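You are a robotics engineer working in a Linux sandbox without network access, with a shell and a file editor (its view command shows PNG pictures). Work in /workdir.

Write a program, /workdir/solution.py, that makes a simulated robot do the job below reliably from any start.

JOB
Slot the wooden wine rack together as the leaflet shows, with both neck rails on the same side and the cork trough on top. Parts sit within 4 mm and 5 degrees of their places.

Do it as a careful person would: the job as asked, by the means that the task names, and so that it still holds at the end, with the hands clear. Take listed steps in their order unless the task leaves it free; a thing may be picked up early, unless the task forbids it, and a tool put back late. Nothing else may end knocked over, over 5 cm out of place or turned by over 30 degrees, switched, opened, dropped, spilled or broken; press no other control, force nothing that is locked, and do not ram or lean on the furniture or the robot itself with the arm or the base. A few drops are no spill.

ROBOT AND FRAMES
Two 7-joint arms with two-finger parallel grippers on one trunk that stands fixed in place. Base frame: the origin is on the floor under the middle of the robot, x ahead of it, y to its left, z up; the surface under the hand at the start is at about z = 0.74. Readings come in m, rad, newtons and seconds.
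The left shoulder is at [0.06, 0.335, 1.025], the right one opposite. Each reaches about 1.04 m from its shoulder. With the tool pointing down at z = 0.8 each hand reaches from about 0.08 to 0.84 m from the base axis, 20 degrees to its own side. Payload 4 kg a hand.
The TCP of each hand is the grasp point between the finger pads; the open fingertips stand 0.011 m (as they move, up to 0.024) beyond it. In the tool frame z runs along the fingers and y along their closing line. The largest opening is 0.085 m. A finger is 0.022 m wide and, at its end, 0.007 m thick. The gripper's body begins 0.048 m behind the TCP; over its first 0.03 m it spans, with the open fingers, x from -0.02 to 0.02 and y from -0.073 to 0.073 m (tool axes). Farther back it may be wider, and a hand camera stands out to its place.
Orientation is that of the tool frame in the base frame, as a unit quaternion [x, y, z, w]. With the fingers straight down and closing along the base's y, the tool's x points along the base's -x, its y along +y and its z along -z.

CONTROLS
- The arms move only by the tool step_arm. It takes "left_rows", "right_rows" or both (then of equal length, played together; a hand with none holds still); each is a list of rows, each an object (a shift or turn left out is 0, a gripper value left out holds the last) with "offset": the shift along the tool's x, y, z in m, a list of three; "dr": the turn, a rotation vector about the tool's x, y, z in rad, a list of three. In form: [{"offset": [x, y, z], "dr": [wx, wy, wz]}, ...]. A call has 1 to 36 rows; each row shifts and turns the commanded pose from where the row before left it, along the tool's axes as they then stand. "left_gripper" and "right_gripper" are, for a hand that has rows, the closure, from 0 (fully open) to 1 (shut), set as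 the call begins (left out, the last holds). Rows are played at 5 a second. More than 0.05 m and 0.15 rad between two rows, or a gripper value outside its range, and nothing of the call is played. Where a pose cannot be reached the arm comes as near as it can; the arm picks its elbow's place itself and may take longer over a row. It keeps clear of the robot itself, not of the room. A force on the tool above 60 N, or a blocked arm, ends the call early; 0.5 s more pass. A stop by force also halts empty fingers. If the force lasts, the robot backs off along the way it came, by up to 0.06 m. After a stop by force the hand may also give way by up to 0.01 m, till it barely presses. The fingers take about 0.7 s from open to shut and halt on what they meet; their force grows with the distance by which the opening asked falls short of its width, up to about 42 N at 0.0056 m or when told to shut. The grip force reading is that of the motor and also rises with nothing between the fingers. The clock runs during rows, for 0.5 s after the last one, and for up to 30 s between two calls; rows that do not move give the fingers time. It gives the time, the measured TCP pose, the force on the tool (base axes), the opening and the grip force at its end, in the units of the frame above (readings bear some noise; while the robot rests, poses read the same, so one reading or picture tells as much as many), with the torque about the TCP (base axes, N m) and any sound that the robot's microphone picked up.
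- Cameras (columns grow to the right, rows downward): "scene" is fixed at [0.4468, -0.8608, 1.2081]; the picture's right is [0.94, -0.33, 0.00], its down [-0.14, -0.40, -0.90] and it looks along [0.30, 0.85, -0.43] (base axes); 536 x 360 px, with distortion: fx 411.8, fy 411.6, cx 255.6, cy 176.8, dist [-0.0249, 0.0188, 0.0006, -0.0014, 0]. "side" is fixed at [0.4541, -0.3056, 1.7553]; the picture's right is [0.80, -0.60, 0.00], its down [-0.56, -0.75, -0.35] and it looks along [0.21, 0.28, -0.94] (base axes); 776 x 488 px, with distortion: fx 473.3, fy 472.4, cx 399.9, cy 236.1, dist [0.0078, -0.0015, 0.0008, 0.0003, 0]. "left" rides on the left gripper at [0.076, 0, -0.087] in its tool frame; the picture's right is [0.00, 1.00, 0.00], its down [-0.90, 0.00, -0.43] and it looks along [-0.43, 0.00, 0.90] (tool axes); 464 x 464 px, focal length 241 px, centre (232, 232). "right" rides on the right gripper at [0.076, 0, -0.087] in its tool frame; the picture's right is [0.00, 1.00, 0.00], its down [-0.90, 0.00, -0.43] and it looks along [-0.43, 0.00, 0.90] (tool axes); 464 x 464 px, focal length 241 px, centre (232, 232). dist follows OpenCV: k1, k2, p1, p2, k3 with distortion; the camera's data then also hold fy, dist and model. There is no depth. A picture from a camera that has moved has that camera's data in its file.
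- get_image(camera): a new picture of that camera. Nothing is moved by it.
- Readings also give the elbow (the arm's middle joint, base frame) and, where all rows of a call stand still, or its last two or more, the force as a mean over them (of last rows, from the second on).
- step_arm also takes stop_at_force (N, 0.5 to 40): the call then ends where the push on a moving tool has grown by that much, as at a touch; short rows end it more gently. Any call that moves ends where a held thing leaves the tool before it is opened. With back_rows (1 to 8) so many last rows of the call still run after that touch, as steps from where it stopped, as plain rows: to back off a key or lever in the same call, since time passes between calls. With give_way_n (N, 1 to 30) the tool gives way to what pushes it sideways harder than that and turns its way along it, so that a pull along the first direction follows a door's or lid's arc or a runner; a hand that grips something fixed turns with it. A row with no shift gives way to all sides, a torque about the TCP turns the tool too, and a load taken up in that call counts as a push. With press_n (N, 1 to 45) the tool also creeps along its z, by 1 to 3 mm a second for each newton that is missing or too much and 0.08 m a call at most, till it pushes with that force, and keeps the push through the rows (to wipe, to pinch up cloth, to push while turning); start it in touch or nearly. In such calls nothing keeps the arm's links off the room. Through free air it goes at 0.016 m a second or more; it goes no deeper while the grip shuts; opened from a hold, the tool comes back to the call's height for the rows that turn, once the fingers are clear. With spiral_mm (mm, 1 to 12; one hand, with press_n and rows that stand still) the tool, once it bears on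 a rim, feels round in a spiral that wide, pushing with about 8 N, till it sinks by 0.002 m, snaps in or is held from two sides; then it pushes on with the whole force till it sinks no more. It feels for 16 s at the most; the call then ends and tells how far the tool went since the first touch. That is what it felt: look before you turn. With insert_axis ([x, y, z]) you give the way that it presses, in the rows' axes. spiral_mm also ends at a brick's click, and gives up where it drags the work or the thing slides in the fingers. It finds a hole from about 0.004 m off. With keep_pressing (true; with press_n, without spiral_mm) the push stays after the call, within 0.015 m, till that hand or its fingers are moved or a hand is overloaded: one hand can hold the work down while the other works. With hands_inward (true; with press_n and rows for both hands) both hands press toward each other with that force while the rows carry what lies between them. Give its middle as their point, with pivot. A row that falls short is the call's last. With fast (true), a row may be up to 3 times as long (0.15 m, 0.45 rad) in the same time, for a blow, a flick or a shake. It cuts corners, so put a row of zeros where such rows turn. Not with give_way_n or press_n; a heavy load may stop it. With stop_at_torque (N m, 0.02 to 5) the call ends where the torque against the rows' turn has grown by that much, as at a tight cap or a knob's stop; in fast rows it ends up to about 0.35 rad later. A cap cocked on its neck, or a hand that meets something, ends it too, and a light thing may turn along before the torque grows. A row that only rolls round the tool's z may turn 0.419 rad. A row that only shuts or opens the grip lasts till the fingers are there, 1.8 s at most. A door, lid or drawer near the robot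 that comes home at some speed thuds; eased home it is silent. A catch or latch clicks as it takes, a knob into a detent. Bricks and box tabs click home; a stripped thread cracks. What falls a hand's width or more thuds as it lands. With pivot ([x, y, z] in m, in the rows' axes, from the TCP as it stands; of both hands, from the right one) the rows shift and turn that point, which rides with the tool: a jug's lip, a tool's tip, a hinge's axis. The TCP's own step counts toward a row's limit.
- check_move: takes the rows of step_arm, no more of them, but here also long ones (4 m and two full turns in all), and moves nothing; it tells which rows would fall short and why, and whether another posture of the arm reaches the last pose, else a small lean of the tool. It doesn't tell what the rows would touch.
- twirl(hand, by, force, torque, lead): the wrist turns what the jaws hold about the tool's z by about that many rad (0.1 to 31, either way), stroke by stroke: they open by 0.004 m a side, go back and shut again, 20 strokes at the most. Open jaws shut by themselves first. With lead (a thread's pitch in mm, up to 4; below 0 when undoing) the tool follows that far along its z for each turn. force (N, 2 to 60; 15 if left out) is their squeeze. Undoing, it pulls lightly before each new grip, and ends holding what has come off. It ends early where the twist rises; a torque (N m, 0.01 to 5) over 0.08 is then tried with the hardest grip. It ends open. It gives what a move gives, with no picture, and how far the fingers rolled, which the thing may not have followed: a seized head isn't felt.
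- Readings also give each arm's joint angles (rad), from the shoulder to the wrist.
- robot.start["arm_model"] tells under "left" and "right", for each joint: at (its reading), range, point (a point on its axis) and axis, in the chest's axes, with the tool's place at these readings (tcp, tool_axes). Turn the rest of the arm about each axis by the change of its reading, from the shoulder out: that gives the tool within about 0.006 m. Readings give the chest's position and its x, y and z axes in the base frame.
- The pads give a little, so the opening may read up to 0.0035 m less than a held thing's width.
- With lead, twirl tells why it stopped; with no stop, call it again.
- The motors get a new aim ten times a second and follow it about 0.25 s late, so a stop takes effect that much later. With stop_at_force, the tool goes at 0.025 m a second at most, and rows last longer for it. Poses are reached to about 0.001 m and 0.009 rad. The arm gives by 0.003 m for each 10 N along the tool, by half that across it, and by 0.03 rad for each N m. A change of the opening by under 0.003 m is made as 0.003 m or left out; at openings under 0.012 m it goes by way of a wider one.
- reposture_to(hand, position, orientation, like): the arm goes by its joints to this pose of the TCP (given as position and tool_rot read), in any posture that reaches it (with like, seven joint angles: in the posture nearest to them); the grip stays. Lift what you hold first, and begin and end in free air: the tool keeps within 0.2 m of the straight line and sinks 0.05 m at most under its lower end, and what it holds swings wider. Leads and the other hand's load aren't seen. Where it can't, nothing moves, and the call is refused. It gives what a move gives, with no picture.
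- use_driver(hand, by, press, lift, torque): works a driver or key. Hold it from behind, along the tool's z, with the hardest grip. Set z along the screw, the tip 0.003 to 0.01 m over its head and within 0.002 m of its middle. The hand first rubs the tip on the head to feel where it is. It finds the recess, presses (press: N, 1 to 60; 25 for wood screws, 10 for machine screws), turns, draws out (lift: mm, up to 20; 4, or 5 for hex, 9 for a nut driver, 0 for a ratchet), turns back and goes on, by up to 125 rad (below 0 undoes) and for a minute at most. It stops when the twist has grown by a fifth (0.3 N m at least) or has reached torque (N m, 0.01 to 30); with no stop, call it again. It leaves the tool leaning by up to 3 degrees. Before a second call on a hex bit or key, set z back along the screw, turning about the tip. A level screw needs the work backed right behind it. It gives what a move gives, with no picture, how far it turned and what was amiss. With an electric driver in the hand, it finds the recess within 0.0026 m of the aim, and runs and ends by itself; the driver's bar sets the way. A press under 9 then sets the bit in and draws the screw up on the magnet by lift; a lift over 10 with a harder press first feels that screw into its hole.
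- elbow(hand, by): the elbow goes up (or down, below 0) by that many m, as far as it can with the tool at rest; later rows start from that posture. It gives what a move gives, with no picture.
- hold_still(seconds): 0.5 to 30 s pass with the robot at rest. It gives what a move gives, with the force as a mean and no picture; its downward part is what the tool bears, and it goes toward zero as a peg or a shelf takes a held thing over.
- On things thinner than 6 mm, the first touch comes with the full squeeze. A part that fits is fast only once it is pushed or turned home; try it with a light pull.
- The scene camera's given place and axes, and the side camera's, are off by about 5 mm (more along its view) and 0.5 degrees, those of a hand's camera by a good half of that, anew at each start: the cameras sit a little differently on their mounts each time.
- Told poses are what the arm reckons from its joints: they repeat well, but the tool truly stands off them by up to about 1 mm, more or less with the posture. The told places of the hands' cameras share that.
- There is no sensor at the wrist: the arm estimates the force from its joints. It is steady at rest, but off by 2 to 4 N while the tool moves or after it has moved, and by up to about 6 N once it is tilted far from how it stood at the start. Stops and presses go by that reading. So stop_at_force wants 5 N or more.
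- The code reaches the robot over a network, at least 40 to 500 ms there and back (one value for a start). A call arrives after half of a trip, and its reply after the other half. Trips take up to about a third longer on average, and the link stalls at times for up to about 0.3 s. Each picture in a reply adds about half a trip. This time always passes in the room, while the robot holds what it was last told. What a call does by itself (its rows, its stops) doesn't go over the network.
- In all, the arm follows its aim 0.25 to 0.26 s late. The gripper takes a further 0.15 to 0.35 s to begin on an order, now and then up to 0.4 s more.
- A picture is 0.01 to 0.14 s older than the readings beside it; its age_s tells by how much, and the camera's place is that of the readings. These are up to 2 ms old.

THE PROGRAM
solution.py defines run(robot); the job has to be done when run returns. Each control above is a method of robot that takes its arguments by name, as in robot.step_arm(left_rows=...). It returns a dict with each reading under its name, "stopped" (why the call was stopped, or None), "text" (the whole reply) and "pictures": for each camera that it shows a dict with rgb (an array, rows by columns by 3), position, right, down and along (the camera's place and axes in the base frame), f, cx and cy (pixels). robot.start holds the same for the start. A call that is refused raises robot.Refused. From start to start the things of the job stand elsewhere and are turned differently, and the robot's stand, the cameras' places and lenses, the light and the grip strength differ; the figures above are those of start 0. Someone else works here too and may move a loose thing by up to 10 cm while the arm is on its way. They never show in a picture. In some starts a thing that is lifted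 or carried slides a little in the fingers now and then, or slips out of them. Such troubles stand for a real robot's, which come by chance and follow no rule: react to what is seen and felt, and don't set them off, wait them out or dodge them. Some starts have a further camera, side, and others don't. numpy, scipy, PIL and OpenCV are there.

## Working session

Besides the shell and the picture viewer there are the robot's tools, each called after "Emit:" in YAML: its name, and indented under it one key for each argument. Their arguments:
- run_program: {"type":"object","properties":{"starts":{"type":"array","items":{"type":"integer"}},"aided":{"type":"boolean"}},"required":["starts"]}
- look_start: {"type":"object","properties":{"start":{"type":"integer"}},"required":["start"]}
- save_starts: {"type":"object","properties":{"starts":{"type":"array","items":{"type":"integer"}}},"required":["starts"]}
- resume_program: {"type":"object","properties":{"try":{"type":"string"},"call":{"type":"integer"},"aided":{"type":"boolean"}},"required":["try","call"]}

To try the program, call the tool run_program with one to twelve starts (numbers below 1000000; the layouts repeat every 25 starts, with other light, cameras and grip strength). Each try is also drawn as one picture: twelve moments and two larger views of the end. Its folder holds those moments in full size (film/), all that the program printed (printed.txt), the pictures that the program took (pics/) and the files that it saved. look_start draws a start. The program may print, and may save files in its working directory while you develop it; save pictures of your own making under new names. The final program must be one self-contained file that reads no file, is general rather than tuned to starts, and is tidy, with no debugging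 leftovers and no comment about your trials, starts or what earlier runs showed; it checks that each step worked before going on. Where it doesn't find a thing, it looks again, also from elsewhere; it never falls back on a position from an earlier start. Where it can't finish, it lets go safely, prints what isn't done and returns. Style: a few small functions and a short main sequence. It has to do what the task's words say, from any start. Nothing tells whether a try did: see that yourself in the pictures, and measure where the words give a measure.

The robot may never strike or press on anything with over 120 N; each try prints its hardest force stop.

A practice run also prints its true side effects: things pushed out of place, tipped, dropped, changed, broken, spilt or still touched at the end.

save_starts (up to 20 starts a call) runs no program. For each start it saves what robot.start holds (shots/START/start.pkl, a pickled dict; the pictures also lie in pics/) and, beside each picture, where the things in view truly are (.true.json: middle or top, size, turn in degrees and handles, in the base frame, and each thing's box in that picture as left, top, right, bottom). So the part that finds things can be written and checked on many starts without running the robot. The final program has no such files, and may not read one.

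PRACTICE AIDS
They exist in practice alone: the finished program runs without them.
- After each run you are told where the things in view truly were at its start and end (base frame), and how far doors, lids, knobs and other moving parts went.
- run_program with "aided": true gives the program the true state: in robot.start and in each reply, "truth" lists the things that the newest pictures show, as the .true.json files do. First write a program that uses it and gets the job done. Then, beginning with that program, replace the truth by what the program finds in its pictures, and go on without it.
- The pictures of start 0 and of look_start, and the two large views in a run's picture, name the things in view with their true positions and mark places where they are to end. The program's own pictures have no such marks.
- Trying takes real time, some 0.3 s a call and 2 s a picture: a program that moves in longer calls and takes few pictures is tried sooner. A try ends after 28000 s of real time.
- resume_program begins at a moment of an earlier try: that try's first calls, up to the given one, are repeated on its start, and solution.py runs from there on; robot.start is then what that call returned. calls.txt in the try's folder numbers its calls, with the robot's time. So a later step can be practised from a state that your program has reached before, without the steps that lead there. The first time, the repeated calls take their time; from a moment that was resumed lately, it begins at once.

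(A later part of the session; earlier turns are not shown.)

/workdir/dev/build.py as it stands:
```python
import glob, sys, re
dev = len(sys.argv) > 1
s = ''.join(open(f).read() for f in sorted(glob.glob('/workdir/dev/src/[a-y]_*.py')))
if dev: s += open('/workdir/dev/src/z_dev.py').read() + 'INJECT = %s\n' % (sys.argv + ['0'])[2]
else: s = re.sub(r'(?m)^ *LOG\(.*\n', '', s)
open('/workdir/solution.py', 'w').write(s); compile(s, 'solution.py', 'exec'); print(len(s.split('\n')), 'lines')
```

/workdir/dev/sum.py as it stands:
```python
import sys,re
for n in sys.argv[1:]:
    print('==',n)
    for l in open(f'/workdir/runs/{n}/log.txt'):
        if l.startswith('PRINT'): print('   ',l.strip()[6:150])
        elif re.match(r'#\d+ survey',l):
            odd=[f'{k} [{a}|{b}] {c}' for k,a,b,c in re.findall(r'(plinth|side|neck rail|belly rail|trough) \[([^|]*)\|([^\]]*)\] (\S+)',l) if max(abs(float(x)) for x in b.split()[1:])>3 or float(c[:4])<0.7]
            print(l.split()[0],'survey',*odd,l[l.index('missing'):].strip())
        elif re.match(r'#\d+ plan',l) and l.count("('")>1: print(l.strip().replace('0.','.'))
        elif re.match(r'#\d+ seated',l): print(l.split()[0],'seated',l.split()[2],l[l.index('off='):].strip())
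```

View /workdir/runs/016_start42/film.png

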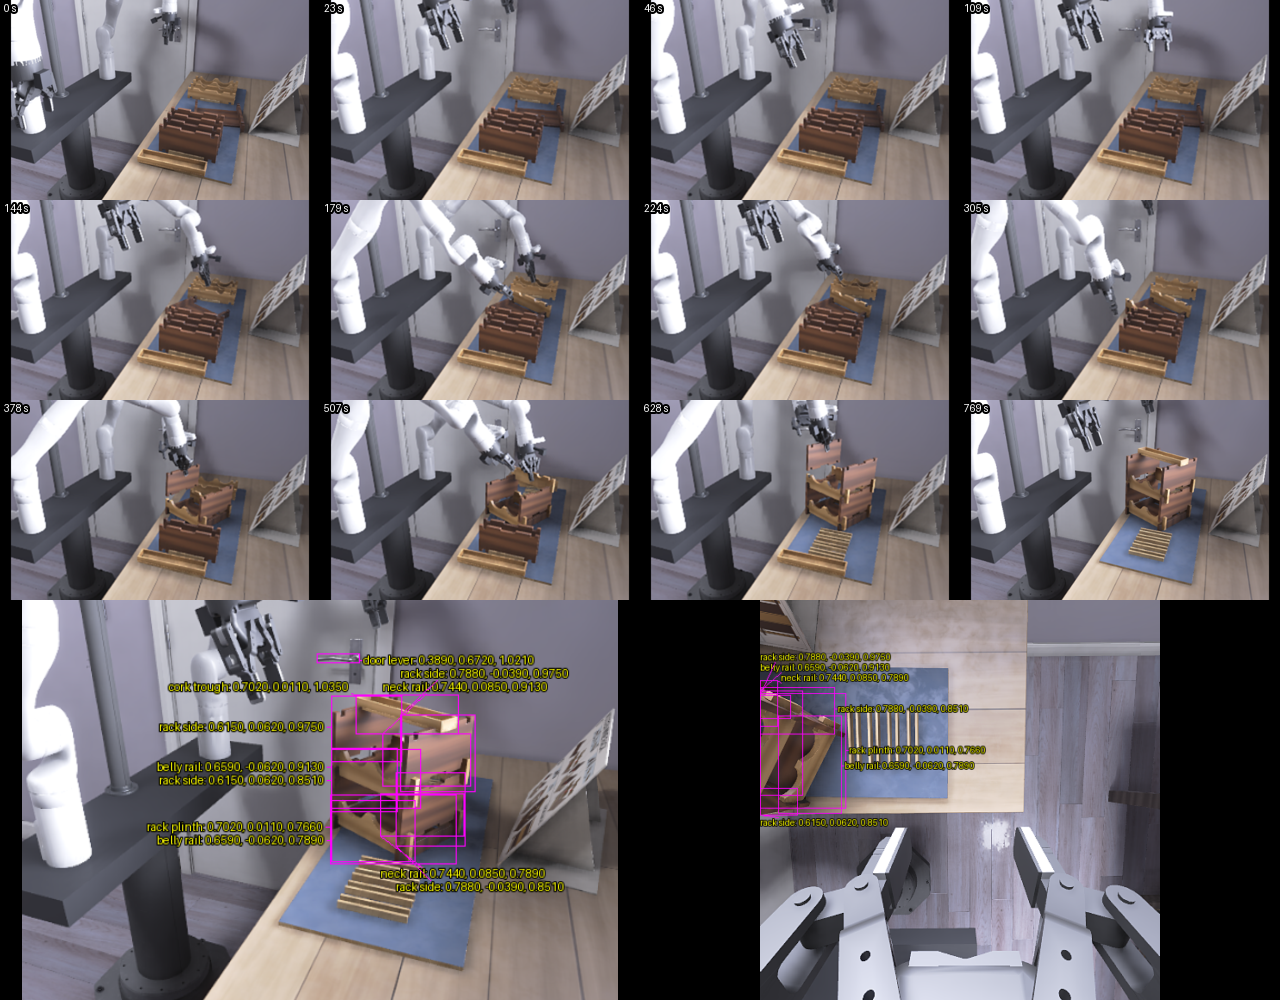

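```bash
cd /workdir; python3 dev/sum.py 016_start42 016_start59 | cut -c1-200; cp -r dev/src dev/src_run016; python3 dev/build.py dev 0.35
```

```text
== 016_start42
#38 survey missing=[]
#78 seated neck off=[-0.6, 0.0, 0.0, 2.7, -0.6, 0.8]
    Setback: the left hand didn't get there (stopped in row 4 (left hand): the held thing left the tool; the commanded pose is now the measured one)
#110 survey missing=[]
#135 seated belly off=[0.0, 0.2, 0.1, -4.5, 1.0, 0.2]
#168 seated side off=[0.0, 0.4, 0.3, -1.2, -1.6, -0.3]
#193 seated side off=[-0.6, -0.0, 0.1, -2.8, -0.5, 1.2]
    Setback: the left hand didn't get there (stopped in row 7 (left hand): the held thing left the tool; the commanded pose is now the measured one)
#226 survey missing=[]
#249 seated neck off=[-0.3, -0.2, 0.2, 6.9, -0.1, 0.4]
#272 seated belly off=[-0.5, -0.1, -0.2, 6.1, 0.2, 0.6]
#300 seated side off=[-0.1, 0.6, -0.0, -6.0, -1.1, -1.8]
#326 seated side off=[-0.6, 0.5, -0.0, -1.8, -2.7, 0.4]
#352 survey missing=[]
#377 seated trough off=[0.1, -0.7, -0.2, -13.7, 3.2, -0.1]
    The rack is together.
== 016_start59
#38 survey missing=[]
#77 seated neck off=[-0.6, -0.1, 0.1, 7.2, -2.1, -0.1]
#101 seated belly off=[-0.4, -0.5, 0.3, 2.8, -2.2, -0.1]
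#133 seated side off=[-0.2, 0.3, 0.4, -3.5, -4.3, 0.1]
#157 seated side off=[-0.6, 0.2, 0.4, -3.0, -3.3, 0.5]
#184 seated neck off=[-1.0, -0.1, 0.5, 13.7, -1.5, 0.6]
#208 seated belly off=[-0.5, -0.4, -0.1, 10.1, -3.8, -3.5]
#236 seated side off=[-0.7, 0.5, 0.8, -5.4, -3.5, 0.9]
#261 seated side off=[-0.4, 0.4, 0.1, -6.8, -5.5, 2.9]
#285 survey missing=[]
#311 seated trough off=[0.1, -0.2, 0.3, 1.8, -2.6, -1.8]
    The rack is together.
1370 lines
```

Emit:
run_program:
  starts: [103,119,121,122]

```text
start 103: the program ran to its end; ended at 1503 s after 701 calls; force stops 0; side effects: none; picture: runs/017_start103/film.png
truly, at the start (base frame, m): rack plinth middle [0.71, -0.03, 0.766], turned -88.0 degrees; neck rail middle [0.676, 0.144, 0.779], turned 2.0 degrees; belly rail middle [0.672, 0.264, 0.779], turned 2.0 degrees; rack side middle [0.685, -0.201, 0.805], turned 2.0 degrees; rack side middle [0.687, -0.249, 0.805], turned 2.0 degrees; neck rail middle [0.674, 0.204, 0.779], turned 2.0 degrees; belly rail middle [0.671, 0.324, 0.779], turned 2.0 degrees; rack side middle [0.688, -0.297, 0.805], turned 2.0 degrees; rack side middle [0.689, -0.345, 0.805], turned 2.0 degrees; cork trough middle [0.691, -0.402, 0.761], turned 2.0 degrees; blue work board middle [0.691, -0.031, 0.752], turned -88.0 degrees
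truly, at the end (base frame, m): rack plinth middle [0.678, -0.03, 0.766], turned -30.0 degrees; neck rail middle [0.72, 0.044, 0.789], turned -30.0 degrees; belly rail middle [0.636, -0.103, 0.913], turned -30.0 degrees; rack side middle [0.765, -0.079, 0.851], turned 60.0 degrees; rack side middle [0.591, 0.02, 0.851], turned 60.0 degrees; neck rail middle [0.72, 0.044, 0.913], turned -30.0 degrees; belly rail middle [0.636, -0.104, 0.789], turned 150.0 degrees; rack side middle [0.765, -0.078, 0.975], turned 60.0 degrees; rack side middle [0.591, 0.02, 0.975], turned 61.0 degrees; cork trough middle [0.679, -0.029, 1.035], turned -30.0 degrees; door lever middle [0.339, 0.622, 1.021], turned to -0.0 degrees (shut 0.0, open 40.0)
truly, parts that move: door lever turns from 0 (shut) to 40 (open) degrees: -0 at the start, -0 to -0 on the way, -0 at the end
#43 Setback: the fingers didn't get hold of the plinth
#125 Setback: injected drop of the belly rail from 85 mm
#163 Setback: injected drop of the belly rail from 104 mm
#272 Setback: the belly rail doesn't go in
#311 Setback: injected drop of the belly rail from 108 mm
#442 Setback: injected drop of the neck rail from 64 mm
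#498 Setback: the fingers didn't get hold of the belly rail
#701 The rack is together.
#701 real 1716 cpu 327

start 119: the program ran to its end; ended at 1047 s after 513 calls; force stops 0; side effects: none; picture: runs/017_start119/film.png
truly, at the start (base frame, m): rack plinth middle [0.739, -0.089, 0.766], turned 175.0 degrees; neck rail middle [0.683, 0.107, 0.779], turned -1.0 degrees; belly rail middle [0.686, 0.227, 0.779], turned -1.0 degrees; rack side middle [0.675, -0.238, 0.805], turned -1.0 degrees; rack side middle [0.674, -0.286, 0.805], turned -1.0 degrees; neck rail middle [0.684, 0.167, 0.779], turned -1.0 degrees; belly rail middle [0.687, 0.287, 0.779], turned -1.0 degrees; rack side middle [0.673, -0.334, 0.805], turned -1.0 degrees; rack side middle [0.671, -0.382, 0.805], turned -1.0 degrees; cork trough middle [0.652, -0.478, 0.759], turned 171.0 degrees; blue work board middle [0.689, -0.069, 0.752], turned -91.0 degrees
truly, at the end (base frame, m): rack plinth middle [0.674, -0.067, 0.766], turned 150.0 degrees; neck rail middle [0.716, 0.007, 0.789], turned -30.0 degrees; belly rail middle [0.631, -0.14, 0.913], turned -30.0 degrees; rack side middle [0.76, -0.117, 0.851], turned 60.0 degrees; rack side middle [0.587, -0.016, 0.851], turned 60.0 degrees; neck rail middle [0.717, 0.007, 0.913], turned -30.0 degrees; belly rail middle [0.631, -0.14, 0.789], turned -30.0 degrees; rack side middle [0.76, -0.116, 0.975], turned 60.0 degrees; rack side middle [0.588, -0.016, 0.975], turned 60.0 degrees; cork trough middle [0.674, -0.066, 1.035], turned 150.0 degrees; door lever middle [0.339, 0.572, 1.021], turned to -0.0 degrees (shut 0.0, open 40.0)
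truly, parts that move: door lever turns from 0 (shut) to 40 (open) degrees: -0 at the start, -0 to -0 on the way, -0 at the end
#89 Setback: injected drop of the belly rail from 85 mm
#230 Setback: the fingers didn't get hold of the belly rail
#362 Setback: injected drop of the side from 72 mm
#513 The rack is together.
#513 real 1241 cpu 256

start 121: the program ran to its end; ended at 1353 s after 650 calls; force stops 0; side effects: none; picture: runs/017_start121/film.png
truly, at the start (base frame, m): rack plinth middle [0.762, -0.103, 0.766], turned -88.0 degrees; neck rail middle [0.726, 0.07, 0.779], turned 2.0 degrees; belly rail middle [0.721, 0.19, 0.779], turned 2.0 degrees; rack side middle [0.737, -0.274, 0.805], turned 2.0 degrees; rack side middle [0.739, -0.322, 0.805], turned 2.0 degrees; neck rail middle [0.723, 0.13, 0.779], turned 2.0 degrees; belly rail middle [0.719, 0.25, 0.779], turned 2.0 degrees; rack side middle [0.741, -0.37, 0.805], turned 2.0 degrees; rack side middle [0.742, -0.418, 0.805], turned 2.0 degrees; cork trough middle [0.744, -0.475, 0.761], turned 2.0 degrees; door lever middle [0.389, 0.522, 1.021], turned to -0.0 degrees (shut 0.0, open 40.0)
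truly, at the end (base frame, m): rack plinth middle [0.702, -0.103, 0.766], turned -30.0 degrees; neck rail middle [0.745, -0.03, 0.789], turned -30.0 degrees; belly rail middle [0.659, -0.177, 0.789], turned -30.0 degrees; rack side middle [0.615, -0.053, 0.851], turned 60.0 degrees; rack side middle [0.789, -0.153, 0.975], turned 60.0 degrees; neck rail middle [0.745, -0.03, 0.913], turned -30.0 degrees; belly rail middle [0.659, -0.177, 0.913], turned -30.0 degrees; rack side middle [0.616, -0.053, 0.975], turned 60.0 degrees; rack side middle [0.789, -0.153, 0.851], turned 60.0 degrees; cork trough middle [0.702, -0.102, 1.035], turned -30.0 degrees; door lever middle [0.389, 0.522, 1.021], turned to -0.0 degrees (shut 0.0, open 40.0)
truly, parts that move: door lever turns from 0 (shut) to 40 (open) degrees: -0 at the start, -0 to -0 on the way, -0 at the end
#121 Setback: injected drop of the side from 100 mm
#154 Setback: injected drop of the side from 77 mm
#207 Setback: the side isn't where it was
#382 Setback: injected drop of the belly rail from 102 mm
#574 Setback: injected drop of the trough from 84 mm
#650 The rack is together.
#650 real 1553 cpu 370

start 122: the program ran to its end; ended at 1254 s after 557 calls; force stops 0; side effects: none; picture: runs/017_start122/film.png
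truly, at the start (base frame, m): rack plinth middle [0.757, -0.081, 0.766], turned -91.0 degrees; neck rail middle [0.729, 0.095, 0.779], turned -1.0 degrees; belly rail middle [0.73, 0.215, 0.779], turned -1.0 degrees; rack side middle [0.725, -0.25, 0.805], turned -1.0 degrees; rack side middle [0.725, -0.298, 0.805], turned -1.0 degrees; neck rail middle [0.729, 0.155, 0.779], turned -1.0 degrees; belly rail middle [0.731, 0.275, 0.779], turned -1.0 degrees; rack side middle [0.724, -0.346, 0.805], turned -1.0 degrees; rack side middle [0.724, -0.394, 0.805], turned -1.0 degrees; cork trough middle [0.698, -0.491, 0.759], turned 0.0 degrees; blue work board middle [0.737, -0.08, 0.752], turned -91.0 degrees
truly, at the end (base frame, m): rack plinth middle [0.693, -0.065, 0.766], turned -29.0 degrees; neck rail middle [0.734, 0.01, 0.789], turned -28.0 degrees; belly rail middle [0.729, 0.191, 0.767], turned -1.0 degrees; rack side middle [0.738, -0.195, 0.789], turned -10.0 degrees; rack side middle [0.725, -0.298, 0.805], turned -1.0 degrees; neck rail middle [0.729, 0.155, 0.779], turned 0.0 degrees; belly rail middle [0.729, 0.12, 0.779], turned -1.0 degrees; rack side middle [0.724, -0.346, 0.805], turned -1.0 degrees; rack side middle [0.724, -0.394, 0.805], turned -1.0 degrees; cork trough middle [0.698, -0.492, 0.758], turned 0.0 degrees; door lever middle [0.389, 0.522, 1.021], turned to -0.0 degrees (shut 0.0, open 40.0)
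truly, parts that move: door lever turns from 0 (shut) to 40 (open) degrees: -0 at the start, -0 to -0 on the way, -0 at the end
#41 Setback: the plinth isn't where it was
#121 Setback: injected drop of the belly rail from 70 mm
#187 Setback: injected drop of the side from 89 mm
#227 Setback: injected drop of the belly rail from 70 mm
#287 Setback: injected drop of the belly rail from 78 mm
#378 Setback: the belly rail doesn't go in
#462 Setback: the belly rail isn't seen in the hand
#526 Setback: the rack isn't where it was
#557 Setback: no belly rail is in sight and in reach
#557 Not in place: belly rail, side, side, neck rail, belly rail, side, side, trough
#557 real 1611 cpu 392
```

```bash
cd /workdir; grep -E "leant|REFUSED" runs/017_*/log.txt | cut -c1-330 | head -20; python3 dev/sum.py 017_start122 017_start103 | cut -c1-260
```

```text
== 017_start122
#38 survey trough [697.1 -491.6 760.7|0.2 0.0 0.0] 0.62(2023) missing=[]
    Setback: the plinth isn't where it was
#73 survey trough [697.4 -491.6 760.3|0.3 0.0 0.1] 0.61(1917) missing=[]
#112 seated neck off=[-0.3, 0.0, -0.1, 10.6, -0.1, 0.5]
    Setback: injected drop of the belly rail from 70 mm
#144 survey trough [697.3 -489.7 760.2|-0.3 0.0 0.1] 0.64(546) belly rail [729.0 191.0 766.7|-0.5 0.1 90.2] 0.90(1513) missing=[]
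#169 seated belly off=[-0.6, -0.0, 0.1, 4.9, -1.5, -0.4]
    Setback: injected drop of the side from 89 mm
#213 survey belly rail [728.5 190.9 767.3|-0.7 0.0 90.5] 0.96(344) side [726.1 -224.0 810.2|-6.5 -4.3 -40.8] 0.94(1418) trough [697.4 -491.7 758.8|0.2 -0.1 14.8] 0.85(1415) belly rail [653.8 -149.2 789.5|-30.4 0.0 -4.9] 0.95(1019) missing=[]
    Setback: injected drop of the belly rail from 70 mm
#273 survey belly rail [728.4 190.7 766.6|-0.4 -0.7 89.2] 0.96(330) side [728.8 -222.8 808.0|-7.7 -3.3 -43.8] 0.95(2056) trough [697.7 -491.3 759.4|0.3 0.0 14.6] 0.72(556) belly rail [655.6 -141.3 805.3|-26.1 -3.4 -22.8] 0.94(2866) missing=[]
    Setback: injected drop of the belly rail from 78 mm
#332 survey belly rail [728.7 190.5 766.0|-0.5 -0.3 89.9] 0.98(327) trough [697.6 -491.6 758.7|0.1 -0.3 14.5] 0.75(564) belly rail [645.5 -157.6 815.1|-27.8 -6.0 -0.2] 0.96(3122) side [735.4 -211.4 789.8|-12.5 -5.8 88.2] 0.92(2587) missing=[]
    Setback: the belly rail doesn't go in
#426 survey belly rail [728.6 190.6 765.9|-0.4 -0.7 90.1] 0.96(325) trough [697.9 -492.3 756.6|0.2 -1.4 14.5] 0.78(575) side [735.8 -205.3 789.6|-12.5 -5.2 88.3] 0.91(2378) belly rail [644.3 -156.3 816.0|-27.9 -5.5 -0.2] 0.95(2994) missing=[]
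    Setback: the belly rail isn't seen in the hand
#510 survey belly rail [728.5 190.4 766.1|-0.5 -0.3 89.5] 0.98(326) trough [697.9 -492.7 756.0|-0.0 -1.0 14.3] 0.75(582) side [735.9 -205.4 789.6|-12.6 -5.2 88.4] 0.91(2659) belly rail [644.3 -156.1 816.1|-27.9 -5.4 -0.1] 0.95(3007) missing=[]
    Setback: the rack isn't where it was
#557 survey belly rail [728.7 190.8 767.1|-0.5 0.1 90.1] 0.95(1343) trough [697.7 -493.0 758.0|-0.3 -0.2 14.4] 0.74(555) side [738.0 -196.1 789.3|-10.4 0.2 89.4] 0.91(712) missing=[]
    Setback: no belly rail is in sight and in reach
    Not in place: belly rail, side, side, neck rail, belly rail, side, side, trough
== 017_start103
#38 survey missing=[]
    Setback: the fingers didn't get hold of the plinth
#78 survey missing=[]
#116 seated neck off=[-0.0, -0.1, 0.2, 7.0, -1.9, 1.4]
    Setback: injected drop of the belly rail from 85 mm
#151 survey belly rail [671.7 288.6 768.9|1.7 -0.0 -89.9] 0.96(1623) missing=[]
    Setback: injected drop of the belly rail from 104 mm
#188 survey belly rail [675.5 304.3 780.8|3.8 -0.1 89.9] 0.95(1545) belly rail [671.8 286.9 769.1|-0.2 0.0 -89.5] 0.92(973) missing=[]
#188 plan moves=[('left', [.011, .015, .0, 1.571, .0, .0]), ('right', [-.096, .0, .017, 2.721, -.0, 1.571]), ('left', [.0, -.0, .013, -.0, -2.705, -.0])]
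    Setback: the belly rail doesn't go in
#299 survey belly rail [672.0 286.8 769.0|-0.2 -0.1 -90.1] 0.90(1739) missing=[]
    Setback: injected drop of the belly rail from 108 mm
#336 survey belly rail [672.0 286.7 768.9|-0.2 -0.0 -90.1] 0.90(1821) missing=[]
#361 seated belly off=[0.0, -0.1, -0.2, -3.6, 1.8, -2.2]
#394 seated side off=[-0.1, 0.4, 0.3, -3.4, -3.5, -1.1]
#426 seated side off=[-0.3, 0.3, -0.2, -4.5, -4.3, -0.5]
    Setback: injected drop of the neck rail from 64 mm
#468 survey belly rail [672.3 287.0 769.0|-0.2 -0.1 -90.0] 0.94(1767) missing=[]
#491 seated neck off=[-0.5, -0.3, 0.1, 10.0, -0.7, 2.2]
#491 plan moves=[('left', [.006, -.01, .0, -1.561, .206, -.206]), ('right', [.096, -.0, .017, -.0, -2.094, -.0]), ('left', [-.003, .0, .013, 3.035, -.0, .813])]
    Setback: the fingers didn't get hold of the belly rail
#522 survey belly rail [672.4 286.9 769.1|-0.2 -0.1 -90.1] 0.87(1748) missing=[]
#522 plan moves=[('left', [.006, -.01, .0, -1.561, .206, -.206]), ('right', [.096, -.0, .017, -.0, -2.094, -.0]), ('left', [.002, .0, .013, 3.094, -.0, .546])]
#592 seated belly off=[-1.5, -0.4, -0.5, 9.8, -4.3, 1.3]
#619 seated side off=[-0.1, 0.5, -0.4, -7.9, -4.4, 0.8]
#645 seated side off=[-0.7, 0.4, -0.7, -5.1, -6.5, 4.4]
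#671 survey missing=[]
#697 seated trough off=[0.6, 0.0, -0.6, 0.2, -1.6, 0.1]
    The rack is together.
```

View /workdir/runs/017_start122/film.png

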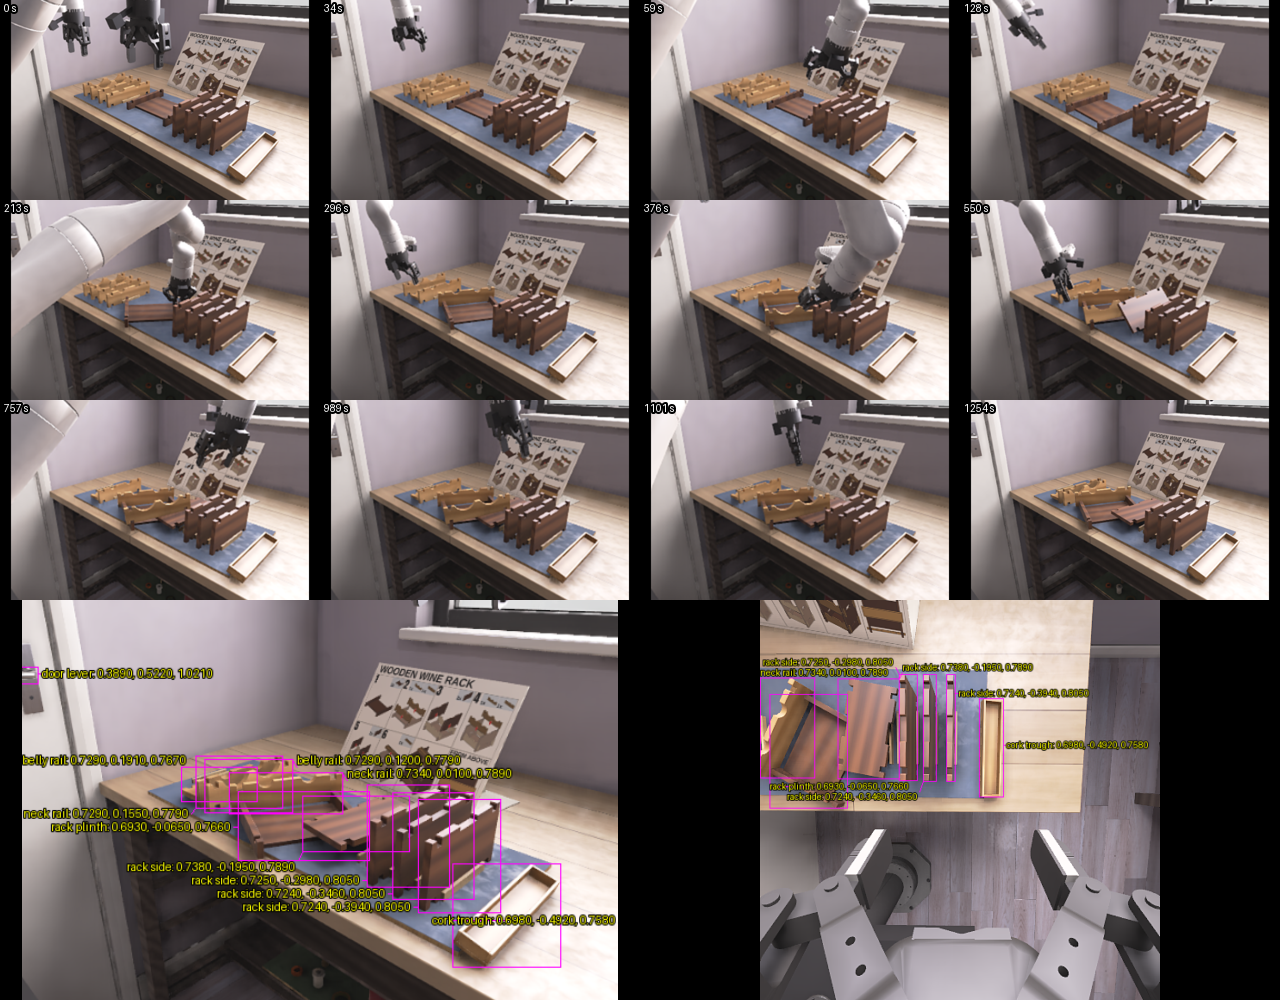

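```bash
cd /workdir; s(){ awk -v a=$2 -v b=$3 '{n=$1; sub("#","",n)} (n+0>=a && n+0<=b)' runs/$1/log.txt | cut -c1-${4:-230}; }; s 017_start103 38 46; grep "#78 survey" runs/017_start103/log.txt | cut -c1-700 | grep -o "plinth [^)]*)"; grep "#38 survey" runs/017_start103/log.txt | grep -o "plinth [^)]*)"; echo; s 017_start103 236 276
```

```text
#38 survey plinth [711.7 -30.0 767.8|1.7 -0.0 -0.1] 0.95(5905) neck rail [676.3 144.3 780.9|1.7 -0.0 -0.0] 0.88(1987) belly rail [672.8 264.4 780.7|1.7 -0.0 0.0] 0.89(1856) side [690.3 -345.0 806.7|1.6 -0.0 0.0] 0.90(1297) side [6
#38 route up=0.0 down=0.0 nearest=0.036
  39 t111 repo l n0 [686.6 69.2 852.6|1.6 -20.0 179.9] F[1.1, -0.6, -0.1] o85.2 g0 e[0.34, 0.2, 1.3] j[0.3, 0.7, -0.7]
  40 t113 step l n1 [686.4 69.0 854.3|1.6 -20.0 179.9] F[1.8, -0.8, -0.8] o24.0 g0 e[0.34, 0.2, 1.31] j[0.3, 0.7, -0.7]
#41 confirm plinth [712.1 -29.9 767.2|1.8 0.5 0.0] 0.99(337)
  42 t114 step l n3 [696.1 69.6 830.6|1.5 -19.3 179.9] F[0.3, 0.9, 0.0] o24.0 g0 e[0.36, 0.19, 1.29] j[0.3, 0.7, -0.7]
  43 t117 step l n11 [705.1 69.1 809.1|1.6 -19.5 180.0] F[0.6, 1.0, -0.9] o24.0 g0 e[0.37, 0.19, 1.27] j[0.3, 0.7, -0.7]stopped in row 8 (left hand): the force on the tool changed by as much as was asked; the commanded pose now li
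  44 t118 step l n1 [704.7 69.8 809.2|1.6 -19.5 180.0] F[1.8, 1.5, 0.1] o24.0 g0 e[0.37, 0.19, 1.27] j[0.3, 0.7, -0.7]
  45 t119 step l n5 [680.8 68.8 874.5|1.6 -19.5 180.0] F[1.4, 0.2, -0.9] o24.0 g0 e[0.34, 0.2, 1.31] j[0.3, 0.8, -0.7]
#45 route up=0.0 down=0.0 nearest=0.064
  46 t122 repo l n0 [579.8 300.4 1179.9|-0.1 -20.0 -180.0] F[0.6, -1.2, -1.9] o24.0 g0 e[0.16, 0.33, 1.43] j[0.0, 1.3, -0.1]
#46 route up=0.0 down=0.0 nearest=0.153
plinth [644.5 -17.7 767.6|-179.5 -0.0 -0.0] 0.95(5131)
plinth [711.7 -30.0 767.8|1.7 -0.0 -0.1] 0.95(5905)

  236 t553 repo r n0 [526.9 -291.1 920.9|59.8 -43.7 -179.5] F[-2.3, 2.5, 4.2] o23.6 g0 e[0.24, -0.41, 1.39] j[-1.1, 0.9, 2.3]
  237 t555 step r n1 [527.1 -291.1 921.3|60.2 -44.1 179.9] F[-2.4, 1.9, 3.8] o85.2 g0 e[0.24, -0.41, 1.4] j[-1.1, 0.9, 2.3]
#237 route up=0.0 down=0.0 nearest=0.019
  238 t558 repo l n0 [668.1 40.8 900.0|-69.2 -27.3 -179.7] F[-0.7, -0.4, -1.9] o12.0 g25 e[0.35, 0.25, 1.32] j[-0.5, 0.9, 1.2]
  239 t561 repo l n0 [653.1 -20.3 864.2|-48.6 -20.9 180.0] F[0.6, 0.2, -0.9] o12.0 g25 e[0.34, 0.19, 1.31] j[-0.2, 0.7, 0.5]
  240 t564 repo l n0 [634.4 -104.8 849.9|-29.9 -24.6 180.0] F[-0.7, -1.2, -0.5] o12.0 g25 e[0.32, 0.13, 1.29] j[0.1, 0.6, -0.2]
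#242 measure belly rail [634.8 -103.8 837.2|150.1 0.0 0.0] 0.88(144)/0.93(348) plinth [677.9 -29.1 768.1|60.1 0.2 0.1] 0.77(394)/0.70(533) held=[0.3, -0.1, 0.1, -0.0, 3.8, 0.8]
#242 stroke stroke=0 off=[0.7, 1.7, 45.3, -2.2, 1.7, -1.0] rack=[np.float64(13.6), np.float64(8.6)]
  243 t566 step l n2 [634.4 -104.5 849.9|-29.9 -24.6 179.9] F[-0.7, -1.0, -0.4] o12.0 g25 e[0.32, 0.13, 1.29] j[0.1, 0.6, -0.2]
  244 t568 step l n5 [635.9 -103.4 832.0|-29.9 -24.6 180.0] F[1.4, -0.4, -2.1] o12.0 g24 e[0.32, 0.13, 1.29] j[0.1, 0.6, -0.2]
#246 measure belly rail [636.0 -102.8 819.4|150.1 -0.0 0.2] 0.90(145)/0.88(335) plinth [677.7 -29.4 768.3|60.1 0.1 0.1] 0.80(348)/0.68(509) held=[0.1, 0.5, 0.1, 2.4, -1.2, -0.2]
#246 stroke stroke=1 off=[0.1, -0.1, 27.4, 0.4, 0.7, -0.8] rack=[np.float64(13.0), np.float64(8.3)]
  247 t573 step l n16 [636.0 -104.0 814.7|-29.9 -24.6 180.0] F[-0.8, -0.7, -1.1] o12.0 g25 e[0.33, 0.12, 1.28] j[0.1, 0.5, -0.2]stopped in row 14 (left hand): the force on the tool changed by as much as was asked; the commanded po
#249 measure belly rail [636.7 -103.3 801.9|150.2 0.0 -0.2] 0.88(146)/0.92(296) plinth [677.9 -29.5 768.1|60.2 0.1 0.1] 0.74(322)/0.45(472) held=[-0.5, -0.4, -0.2, -6.0, 1.0, 0.6]
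#249 stroke stroke=2 off=[-0.5, -0.0, 10.1, -5.7, 1.6, -1.6] rack=[np.float64(10.2), np.float64(5.1)]
  250 t575 step l n5 [636.1 -103.5 846.5|-29.9 -24.6 179.9] F[-1.0, 1.7, 0.5] o12.0 g25 e[0.32, 0.13, 1.29] j[0.1, 0.6, -0.2]
  251 t577 step l n5 [635.1 -103.2 832.1|-29.9 -24.6 180.0] F[-1.9, 2.3, -1.9] o12.0 g25 e[0.32, 0.13, 1.29] j[0.1, 0.6, -0.2]
#253 measure belly rail [635.7 -102.3 819.9|150.2 -0.1 -0.3] 0.91(145)/0.92(336) plinth [677.9 -29.4 768.4|60.1 0.1 0.1] 0.77(349)/0.69(509) held=[0.1, -0.1, 0.5, -2.8, -2.1, 0.8]
#253 stroke stroke=3 off=[0.7, -0.2, 27.8, -8.1, -0.5, 0.1] rack=[np.float64(12.9), np.float64(8.6)]
  254 t582 step l n16 [635.6 -103.6 813.5|-29.7 -24.7 179.5] F[-1.2, 2.1, -1.4] o12.0 g25 e[0.33, 0.13, 1.28] j[0.1, 0.5, -0.2]stopped in row 16 (left hand): the force on the tool changed by as much as was asked; the commanded pos
#256 measure belly rail [635.7 -103.6 801.0|150.2 -0.0 -0.1] 0.87(143)/0.92(294) plinth [678.0 -29.7 768.2|60.1 0.1 0.1] 0.73(264)/0.47(468) held=[0.1, 0.9, -0.3, -3.5, -0.5, -0.0]
#256 stroke stroke=4 off=[0.3, 0.6, 9.1, -3.6, 1.4, 0.1] rack=[np.float64(10.0), np.float64(5.5)]
  257 t584 step l n5 [635.6 -103.5 846.8|-29.7 -24.8 179.5] F[0.0, -0.8, -0.5] o12.0 g25 e[0.32, 0.14, 1.29] j[0.1, 0.6, -0.2]
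  258 t586 step l n5 [636.3 -103.9 832.2|-29.7 -24.8 179.5] F[-0.1, -0.6, -1.8] o12.0 g25 e[0.32, 0.13, 1.29] j[0.1, 0.6, -0.2]
#260 measure belly rail [636.5 -103.5 819.6|150.2 -0.0 0.1] 0.86(147)/0.90(335) plinth [677.9 -29.5 768.4|60.2 0.1 0.1] 0.74(347)/0.68(510) held=[0.1, -0.4, -0.1, 2.6, -2.0, -0.1]
#260 stroke stroke=5 off=[-0.4, 0.3, 27.6, -1.2, 1.5, -0.7] rack=[np.float64(12.5), np.float64(8.4)]
  261 t591 step l n16 [635.9 -103.8 814.0|-29.7 -24.6 179.5] F[-4.3, 0.3, -0.7] o12.0 g25 e[0.33, 0.13, 1.28] j[0.1, 0.5, -0.2]stopped in row 15 (left hand): the force on the tool changed by as much as was asked; the commanded pos
#263 measure belly rail [636.2 -103.3 801.3|150.3 -0.3 -0.0] 0.86(148)/0.91(297) plinth [678.2 -29.3 768.3|60.2 0.1 0.2] 0.70(264)/0.46(470) held=[-0.1, -0.2, -0.1, -2.6, -1.3, 0.8]
#263 stroke stroke=6 off=[0.1, 0.5, 9.3, -3.1, -3.2, -0.0] rack=[np.float64(9.8), np.float64(5.5)]
  264 t593 step l n5 [636.3 -104.1 846.4|-29.7 -24.8 179.5] F[0.9, 0.4, -0.7] o12.0 g24 e[0.32, 0.13, 1.29] j[0.1, 0.6, -0.2]
  265 t595 step l n5 [636.4 -104.0 832.9|-29.7 -24.8 179.5] F[-1.6, 2.3, -0.1] o12.0 g25 e[0.32, 0.13, 1.29] j[0.1, 0.6, -0.2]
#267 measure belly rail [636.8 -103.2 820.2|150.3 -0.1 -0.2] 0.89(148)/0.91(336) plinth [678.2 -29.7 768.4|60.3 0.1 0.2] 0.72(348)/0.68(512) held=[0.1, -0.3, -0.0, -2.2, -0.2, 0.3]
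#267 stroke stroke=7 off=[0.2, -0.2, 28.2, -6.2, 0.8, -2.6] rack=[np.float64(12.1), np.float64(8.3)]
  268 t600 step l n16 [636.3 -104.1 813.9|-29.5 -25.0 179.0] F[-1.4, -0.5, -0.3] o12.0 g25 e[0.33, 0.13, 1.28] j[0.1, 0.5, -0.2]stopped in row 16 (left hand): the force on the tool changed by as much as was asked; the commanded po
#270 measure belly rail [636.7 -103.8 801.5|150.3 -0.1 0.4] 0.88(148)/0.91(293) plinth [678.6 -29.7 768.3|60.3 0.1 0.2] 0.71(264)/0.46(471) held=[-0.2, 0.4, 0.2, 3.5, -1.9, -0.6]
#270 stroke stroke=8 off=[0.3, 0.6, 9.5, 5.1, 1.3, -2.7] rack=[np.float64(9.4), np.float64(5.4)]
  271 t602 step l n5 [636.9 -104.5 847.1|-29.5 -25.2 179.1] F[-0.5, 0.6, 1.4] o12.0 g24 e[0.32, 0.14, 1.29] j[0.1, 0.6, -0.2]
  272 t604 step l n5 [637.2 -103.6 832.9|-29.5 -25.2 179.1] F[-0.9, -1.0, 1.5] o12.0 g24 e[0.32, 0.13, 1.29] j[0.1, 0.6, -0.2]
#272 route up=0.064 down=0.075 nearest=0.025
  273 t606 step l n4 [637.0 -104.1 896.3|-29.5 -25.2 179.1] F[-1.3, 0.9, -1.0] o12.0 g25 e[0.31, 0.15, 1.31] j[0.1, 0.7, -0.2]
  274 t609 repo l n0 [670.2 348.2 896.3|1.8 -25.2 179.2] F[-0.7, -1.1, 0.7] o12.0 g25 e[0.29, 0.35, 1.37] j[-0.0, 0.4, 0.0]
  275 t610 step l n4 [669.2 348.1 820.9|1.7 -25.2 179.3] F[0.6, 1.3, -0.4] o12.0 g25 e[0.34, 0.35, 1.34] j[-0.0, 0.3, 0.0]
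  276 t613 step l n11 [670.8 348.1 793.3|1.7 -25.3 179.3] F[-2.0, 1.3, 1.1] o12.0 g25 e[0.35, 0.35, 1.33] j[-0.0, 0.2, 0.0]stopped in row 10 (left hand): the force on the tool changed by as much as was asked; the commanded pose no
```

```bash
cd /workdir; s(){ awk -v a=$2 -v b=$3 '{n=$1; sub("#","",n)} (n+0>=a && n+0<=b)' runs/$1/log.txt | cut -c1-${4:-230}; }; s 017_start103 492 500; s 017_start103 523 531; echo;  python3 dev/sum.py 017_start119 017_start121 | cut -c1-300 | grep -v seated; s 017_start119 224 232; s 017_start121 202 207
```

```text
  492 t1067 repo l n0 [659.9 287.2 952.0|-0.3 -15.1 179.8] F[-0.8, 1.3, -0.1] o24.4 g0 e[0.29, 0.32, 1.38] j[0.0, 0.9, -0.1]
  493 t1068 step l n4 [659.5 287.5 846.6|-0.4 -15.1 179.8] F[-3.2, -2.6, 0.9] o24.4 g0 e[0.34, 0.31, 1.34] j[0.0, 0.6, -0.1]
  494 t1070 step l n1 [659.4 287.5 846.6|-0.4 -15.1 179.8] F[-3.3, -2.5, 1.2] o72.4 g0 e[0.34, 0.31, 1.34] j[0.0, 0.6, -0.1]
#495 confirm belly rail [672.7 286.8 769.1|-0.2 0.2 -90.1] 0.93(320)
  496 t1071 step l n3 [666.8 287.0 822.5|0.1 -14.9 179.7] F[-1.3, -0.7, -0.7] o72.4 g0 e[0.35, 0.31, 1.33] j[0.0, 0.6, -0.1]
  497 t1074 step l n10 [678.4 287.1 779.5|0.1 -14.9 179.7] F[0.0, -1.3, 1.6] o72.4 g0 e[0.38, 0.31, 1.3] j[0.0, 0.5, -0.1]
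  498 t1076 step l n1 [678.0 284.4 779.8|-0.3 -14.7 179.9] F[-0.9, -4.1, 1.0] o65.6 g25 e[0.38, 0.31, 1.3] j[0.0, 0.5, -0.1]
  499 t1077 step l n1 [678.5 287.1 779.7|-0.2 -14.8 -180.0] F[0.1, -2.7, 2.7] o72.0 g0 e[0.38, 0.31, 1.3] j[0.0, 0.5, -0.1]
  500 t1079 step l n5 [660.4 286.9 847.1|-0.2 -14.8 -180.0] F[-0.2, 1.1, -1.0] o72.0 g0 e[0.34, 0.31, 1.34] j[0.0, 0.6, -0.1]
#500 route up=0.0 down=0.0 nearest=0.068
  523 t1154 repo l n0 [659.2 286.9 846.6|-0.0 -15.4 -179.9] F[1.0, 0.4, -0.5] o85.2 g0 e[0.33, 0.31, 1.34] j[0.0, 0.6, -0.1]
  524 t1155 step l n1 [659.3 287.0 846.9|0.1 -15.1 179.7] F[1.6, 0.8, -1.0] o72.0 g0 e[0.33, 0.31, 1.34] j[0.0, 0.6, -0.1]
#525 confirm belly rail [672.8 286.7 769.1|-0.2 0.1 -90.0] 0.91(320)
  526 t1157 step l n3 [666.7 287.1 822.7|-0.3 -14.8 179.9] F[-1.8, -0.6, -1.6] o72.0 g0 e[0.35, 0.31, 1.33] j[0.0, 0.6, -0.1]
  527 t1160 step l n10 [678.5 287.1 779.5|-0.3 -14.8 179.9] F[-1.1, 0.2, -0.7] o72.0 g0 e[0.38, 0.31, 1.3] j[0.0, 0.5, -0.1]
  528 t1162 step l n1 [679.2 289.3 781.8|0.0 -15.1 179.9] F[-0.7, 3.7, 5.1] o60.0 g24 e[0.38, 0.31, 1.3] j[0.0, 0.5, -0.1]
#528 route up=0.06 down=0.0 nearest=0.019
  529 t1164 step l n3 [678.6 286.9 839.5|-0.1 -14.9 179.9] F[-0.7, 0.1, -1.5] o60.0 g24 e[0.35, 0.31, 1.33] j[0.0, 0.7, -0.1]
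  530 t1167 repo l n0 [665.9 260.8 879.8|-26.2 -16.0 179.0] F[-0.6, 1.6, -1.9] o60.0 g25 e[0.33, 0.33, 1.35] j[-0.2, 0.8, 0.5]
  531 t1169 repo l n0 [658.6 227.4 929.2|-54.4 -22.6 -178.5] F[-2.4, 1.3, -2.3] o60.0 g24 e[0.31, 0.33, 1.36] j[-0.4, 0.8, 1.1]

== 017_start119
#38 survey trough [651.5 -478.5 760.5|-8.7 1.4 10.3] 0.81(1928) missing=[]
    Setback: injected drop of the belly rail from 85 mm
#113 survey trough [651.4 -478.3 760.5|-8.6 1.0 10.0] 0.72(546) belly rail [685.5 251.0 767.7|-1.4 -0.0 -89.7] 0.92(1683) missing=[]
#223 plan moves=[('left', [-.069, -.008, .0, -1.571, -.0, -.0]), ('right', [.096, -.0, .017, -.0, -2.094, -.0]), ('left', [-.0, .0, .013, 3.067, -.0, .68])]
    Setback: the fingers didn't get hold of the belly rail
#254 survey trough [651.3 -478.5 760.1|-8.5 0.9 9.9] 0.70(546) belly rail [671.7 276.5 767.7|12.2 -0.1 -90.0] 0.95(1886) missing=[]
#254 plan moves=[('left', [.011, -.015, .0, -1.571, -.0, -.0]), ('right', [.096, -.0, .017, -.0, -2.094, -.0]), ('left', [.002, .0, .013, 3.094, -.0, .546])]
    Setback: injected drop of the side from 72 mm
#390 survey side [672.0 -427.8 778.6|-7.1 0.9 83.4] 0.90(1850) trough [724.0 -642.7 861.2|-5.8 11.7 -116.6] 0.89(442) missing=[]
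#390 plan moves=[('right', [-.065, .009, .061, 1.209, -1.209, 1.209]), ('left', [.087, -.0, .047, -.0, -2.443, -.0]), ('right', [-.005, .0, .034, 2.996, -.0, .945])]
#483 survey trough [651.5 -478.8 760.8|171.4 -1.3 -10.1] 0.87(2292) missing=[]
    The rack is together.
== 017_start121
#38 survey missing=[]
    Setback: injected drop of the side from 100 mm
#143 survey side [738.9 -296.7 813.1|1.9 -0.1 25.1] 0.78(1579) side [668.5 289.6 807.4|2.0 1.1 -0.5] 0.65(280) missing=[]
    Setback: injected drop of the side from 77 mm
#179 survey side [739.0 -293.7 813.5|2.0 -0.1 21.8] 0.76(1112) side [669.9 289.6 807.4|1.9 1.1 -0.5] 0.66(280) side [740.3 -354.9 813.9|2.0 -0.1 -16.8] 0.84(1334) missing=[]
    Setback: the side isn't where it was
#230 survey side [738.4 -294.1 813.8|1.9 -0.0 22.3] 0.82(295) side [739.3 -355.9 815.5|2.3 0.8 -16.8] 0.78(350) trough [744.0 -473.8 762.2|3.7 0.4 -4.2] 0.62(638) missing=['side']
#248 survey side [738.2 -294.1 813.8|1.9 0.1 22.3] 0.81(296) side [739.1 -356.4 816.0|2.5 1.1 -17.3] 0.79(361) trough [743.7 -471.1 764.2|1.8 1.0 -4.7] 0.71(563) missing=['side']
#279 survey side [738.8 -294.1 813.2|1.9 0.1 22.0] 0.80(1841) side [740.5 -355.3 813.3|2.0 -0.1 -17.0] 0.76(1519) trough [744.5 -473.0 762.3|1.8 0.4 -10.5] 0.66(2354) missing=['side']
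#279 plan moves=[('right', [-.065, .006, .065, 1.927, -1.927, .516]), ('left', [.087, -.0, .047, -.0, -2.443, -.0]), ('right', [-.0, .0, .035, 3.067, -.0, .68])]
    Setback: injected drop of the belly rail from 102 mm
#419 survey side [740.3 -355.5 813.0|2.3 1.0 -16.9] 0.89(350) trough [743.7 -470.9 764.7|1.7 1.5 -5.3] 0.69(563) missing=[]
#445 plan moves=[('right', [-.065, .006, .065, 1.927, -1.927, .516]), ('left', [.096, -.0, .043, -.0, -2.094, -.0]), ('right', [-.007, .0, .034, 2.952, -.0, 1.074])]
#562 survey missing=[]
    Setback: injected drop of the trough from 84 mm
#601 survey side [788.2 -153.4 976.0|59.8 0.0 -0.3] 0.69(209) missing=[]
#620 survey missing=[]
    The rack is together.
  224 t441 repo l n0 [616.2 253.8 951.0|-1.3 -0.2 -179.8] F[0.0, -0.7, 1.0] o24.5 g0 e[0.32, 0.3, 1.36] j[-0.0, 1.3, -0.1]
  225 t442 step l n4 [616.7 252.0 845.6|-1.4 0.0 -179.5] F[-0.5, -1.7, 0.3] o24.5 g0 e[0.35, 0.29, 1.32] j[0.0, 1.0, -0.1]
  226 t444 step l n1 [616.8 251.9 846.0|-1.4 -0.1 -179.5] F[-0.6, -1.8, 0.4] o72.1 g0 e[0.35, 0.29, 1.32] j[0.0, 1.0, -0.1]
#227 confirm belly rail [685.6 250.8 767.7|-1.2 0.0 -89.8] 0.95(212)
  228 t446 step l n3 [615.9 252.3 820.7|-1.4 0.0 -179.5] F[1.9, -1.0, 1.8] o72.1 g0 e[0.36, 0.29, 1.31] j[0.0, 0.9, -0.1]
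  229 t448 step l n10 [615.8 251.9 775.4|-1.3 0.2 -179.8] F[0.1, 1.3, 1.6] o72.1 g0 e[0.38, 0.29, 1.29] j[-0.0, 0.9, -0.1]
  230 t450 step l n1 [616.2 252.1 776.2|-1.3 0.1 -179.9] F[-1.6, -0.4, 2.4] o42.8 g26 e[0.38, 0.29, 1.29] j[-0.0, 0.9, -0.1]
  231 t452 step l n1 [616.1 252.1 776.2|-1.3 0.1 -179.9] F[-0.8, 0.0, 1.4] o71.6 g0 e[0.38, 0.29, 1.29] j[-0.0, 0.9, -0.1]
  232 t454 step l n5 [616.6 251.9 845.6|-1.3 0.1 -179.9] F[-0.1, 0.9, -0.1] o71.6 g0 e[0.35, 0.29, 1.32] j[-0.0, 1.0, -0.1]
#232 route up=0.0 down=0.0 nearest=0.069
#203 seated side [789.1 -152.9 851.6|60.1 -0.1 -0.1] 0.88(202)/0.94(367) plinth [701.7 -103.1 766.7|60.0 0.1 0.0] 0.87(302)/0.95(454) off=[0.2, -0.5, 0.0, -2.7, -4.3, 0.1]
#203 plan moves=[('left', [0.007, 0.0, 0.034, 3.13, -0.0, 0.274])]
#203 route up=0.0 down=0.0 nearest=0.038
  204 t415 repo l n0 [690.0 148.4 925.7|-6.1 -28.3 -170.9] F[1.8, -0.9, 0.4] o84.8 g0 e[0.3, 0.23, 1.36] j[0.5, 0.7, -0.7]
  205 t417 repo l n0 [666.0 291.3 910.7|1.9 -8.8 179.7] F[1.3, -0.8, 1.0] o84.8 g0 e[0.33, 0.32, 1.35] j[0.0, 1.0, -0.1]
  206 t419 step l n1 [666.3 290.8 910.4|1.9 -8.8 179.7] F[-0.4, 0.1, -0.1] o24.1 g0 e[0.33, 0.32, 1.35] j[0.0, 1.0, -0.1]
#207 confirm side [671.1 289.0 806.4|1.5 1.1 -0.3] 0.33(203)
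#207 confirm side [667.4 286.6 802.3|1.2 0.9 -0.3] 0.39(207)
#207 route up=0.0 down=0.0 nearest=0.078
```

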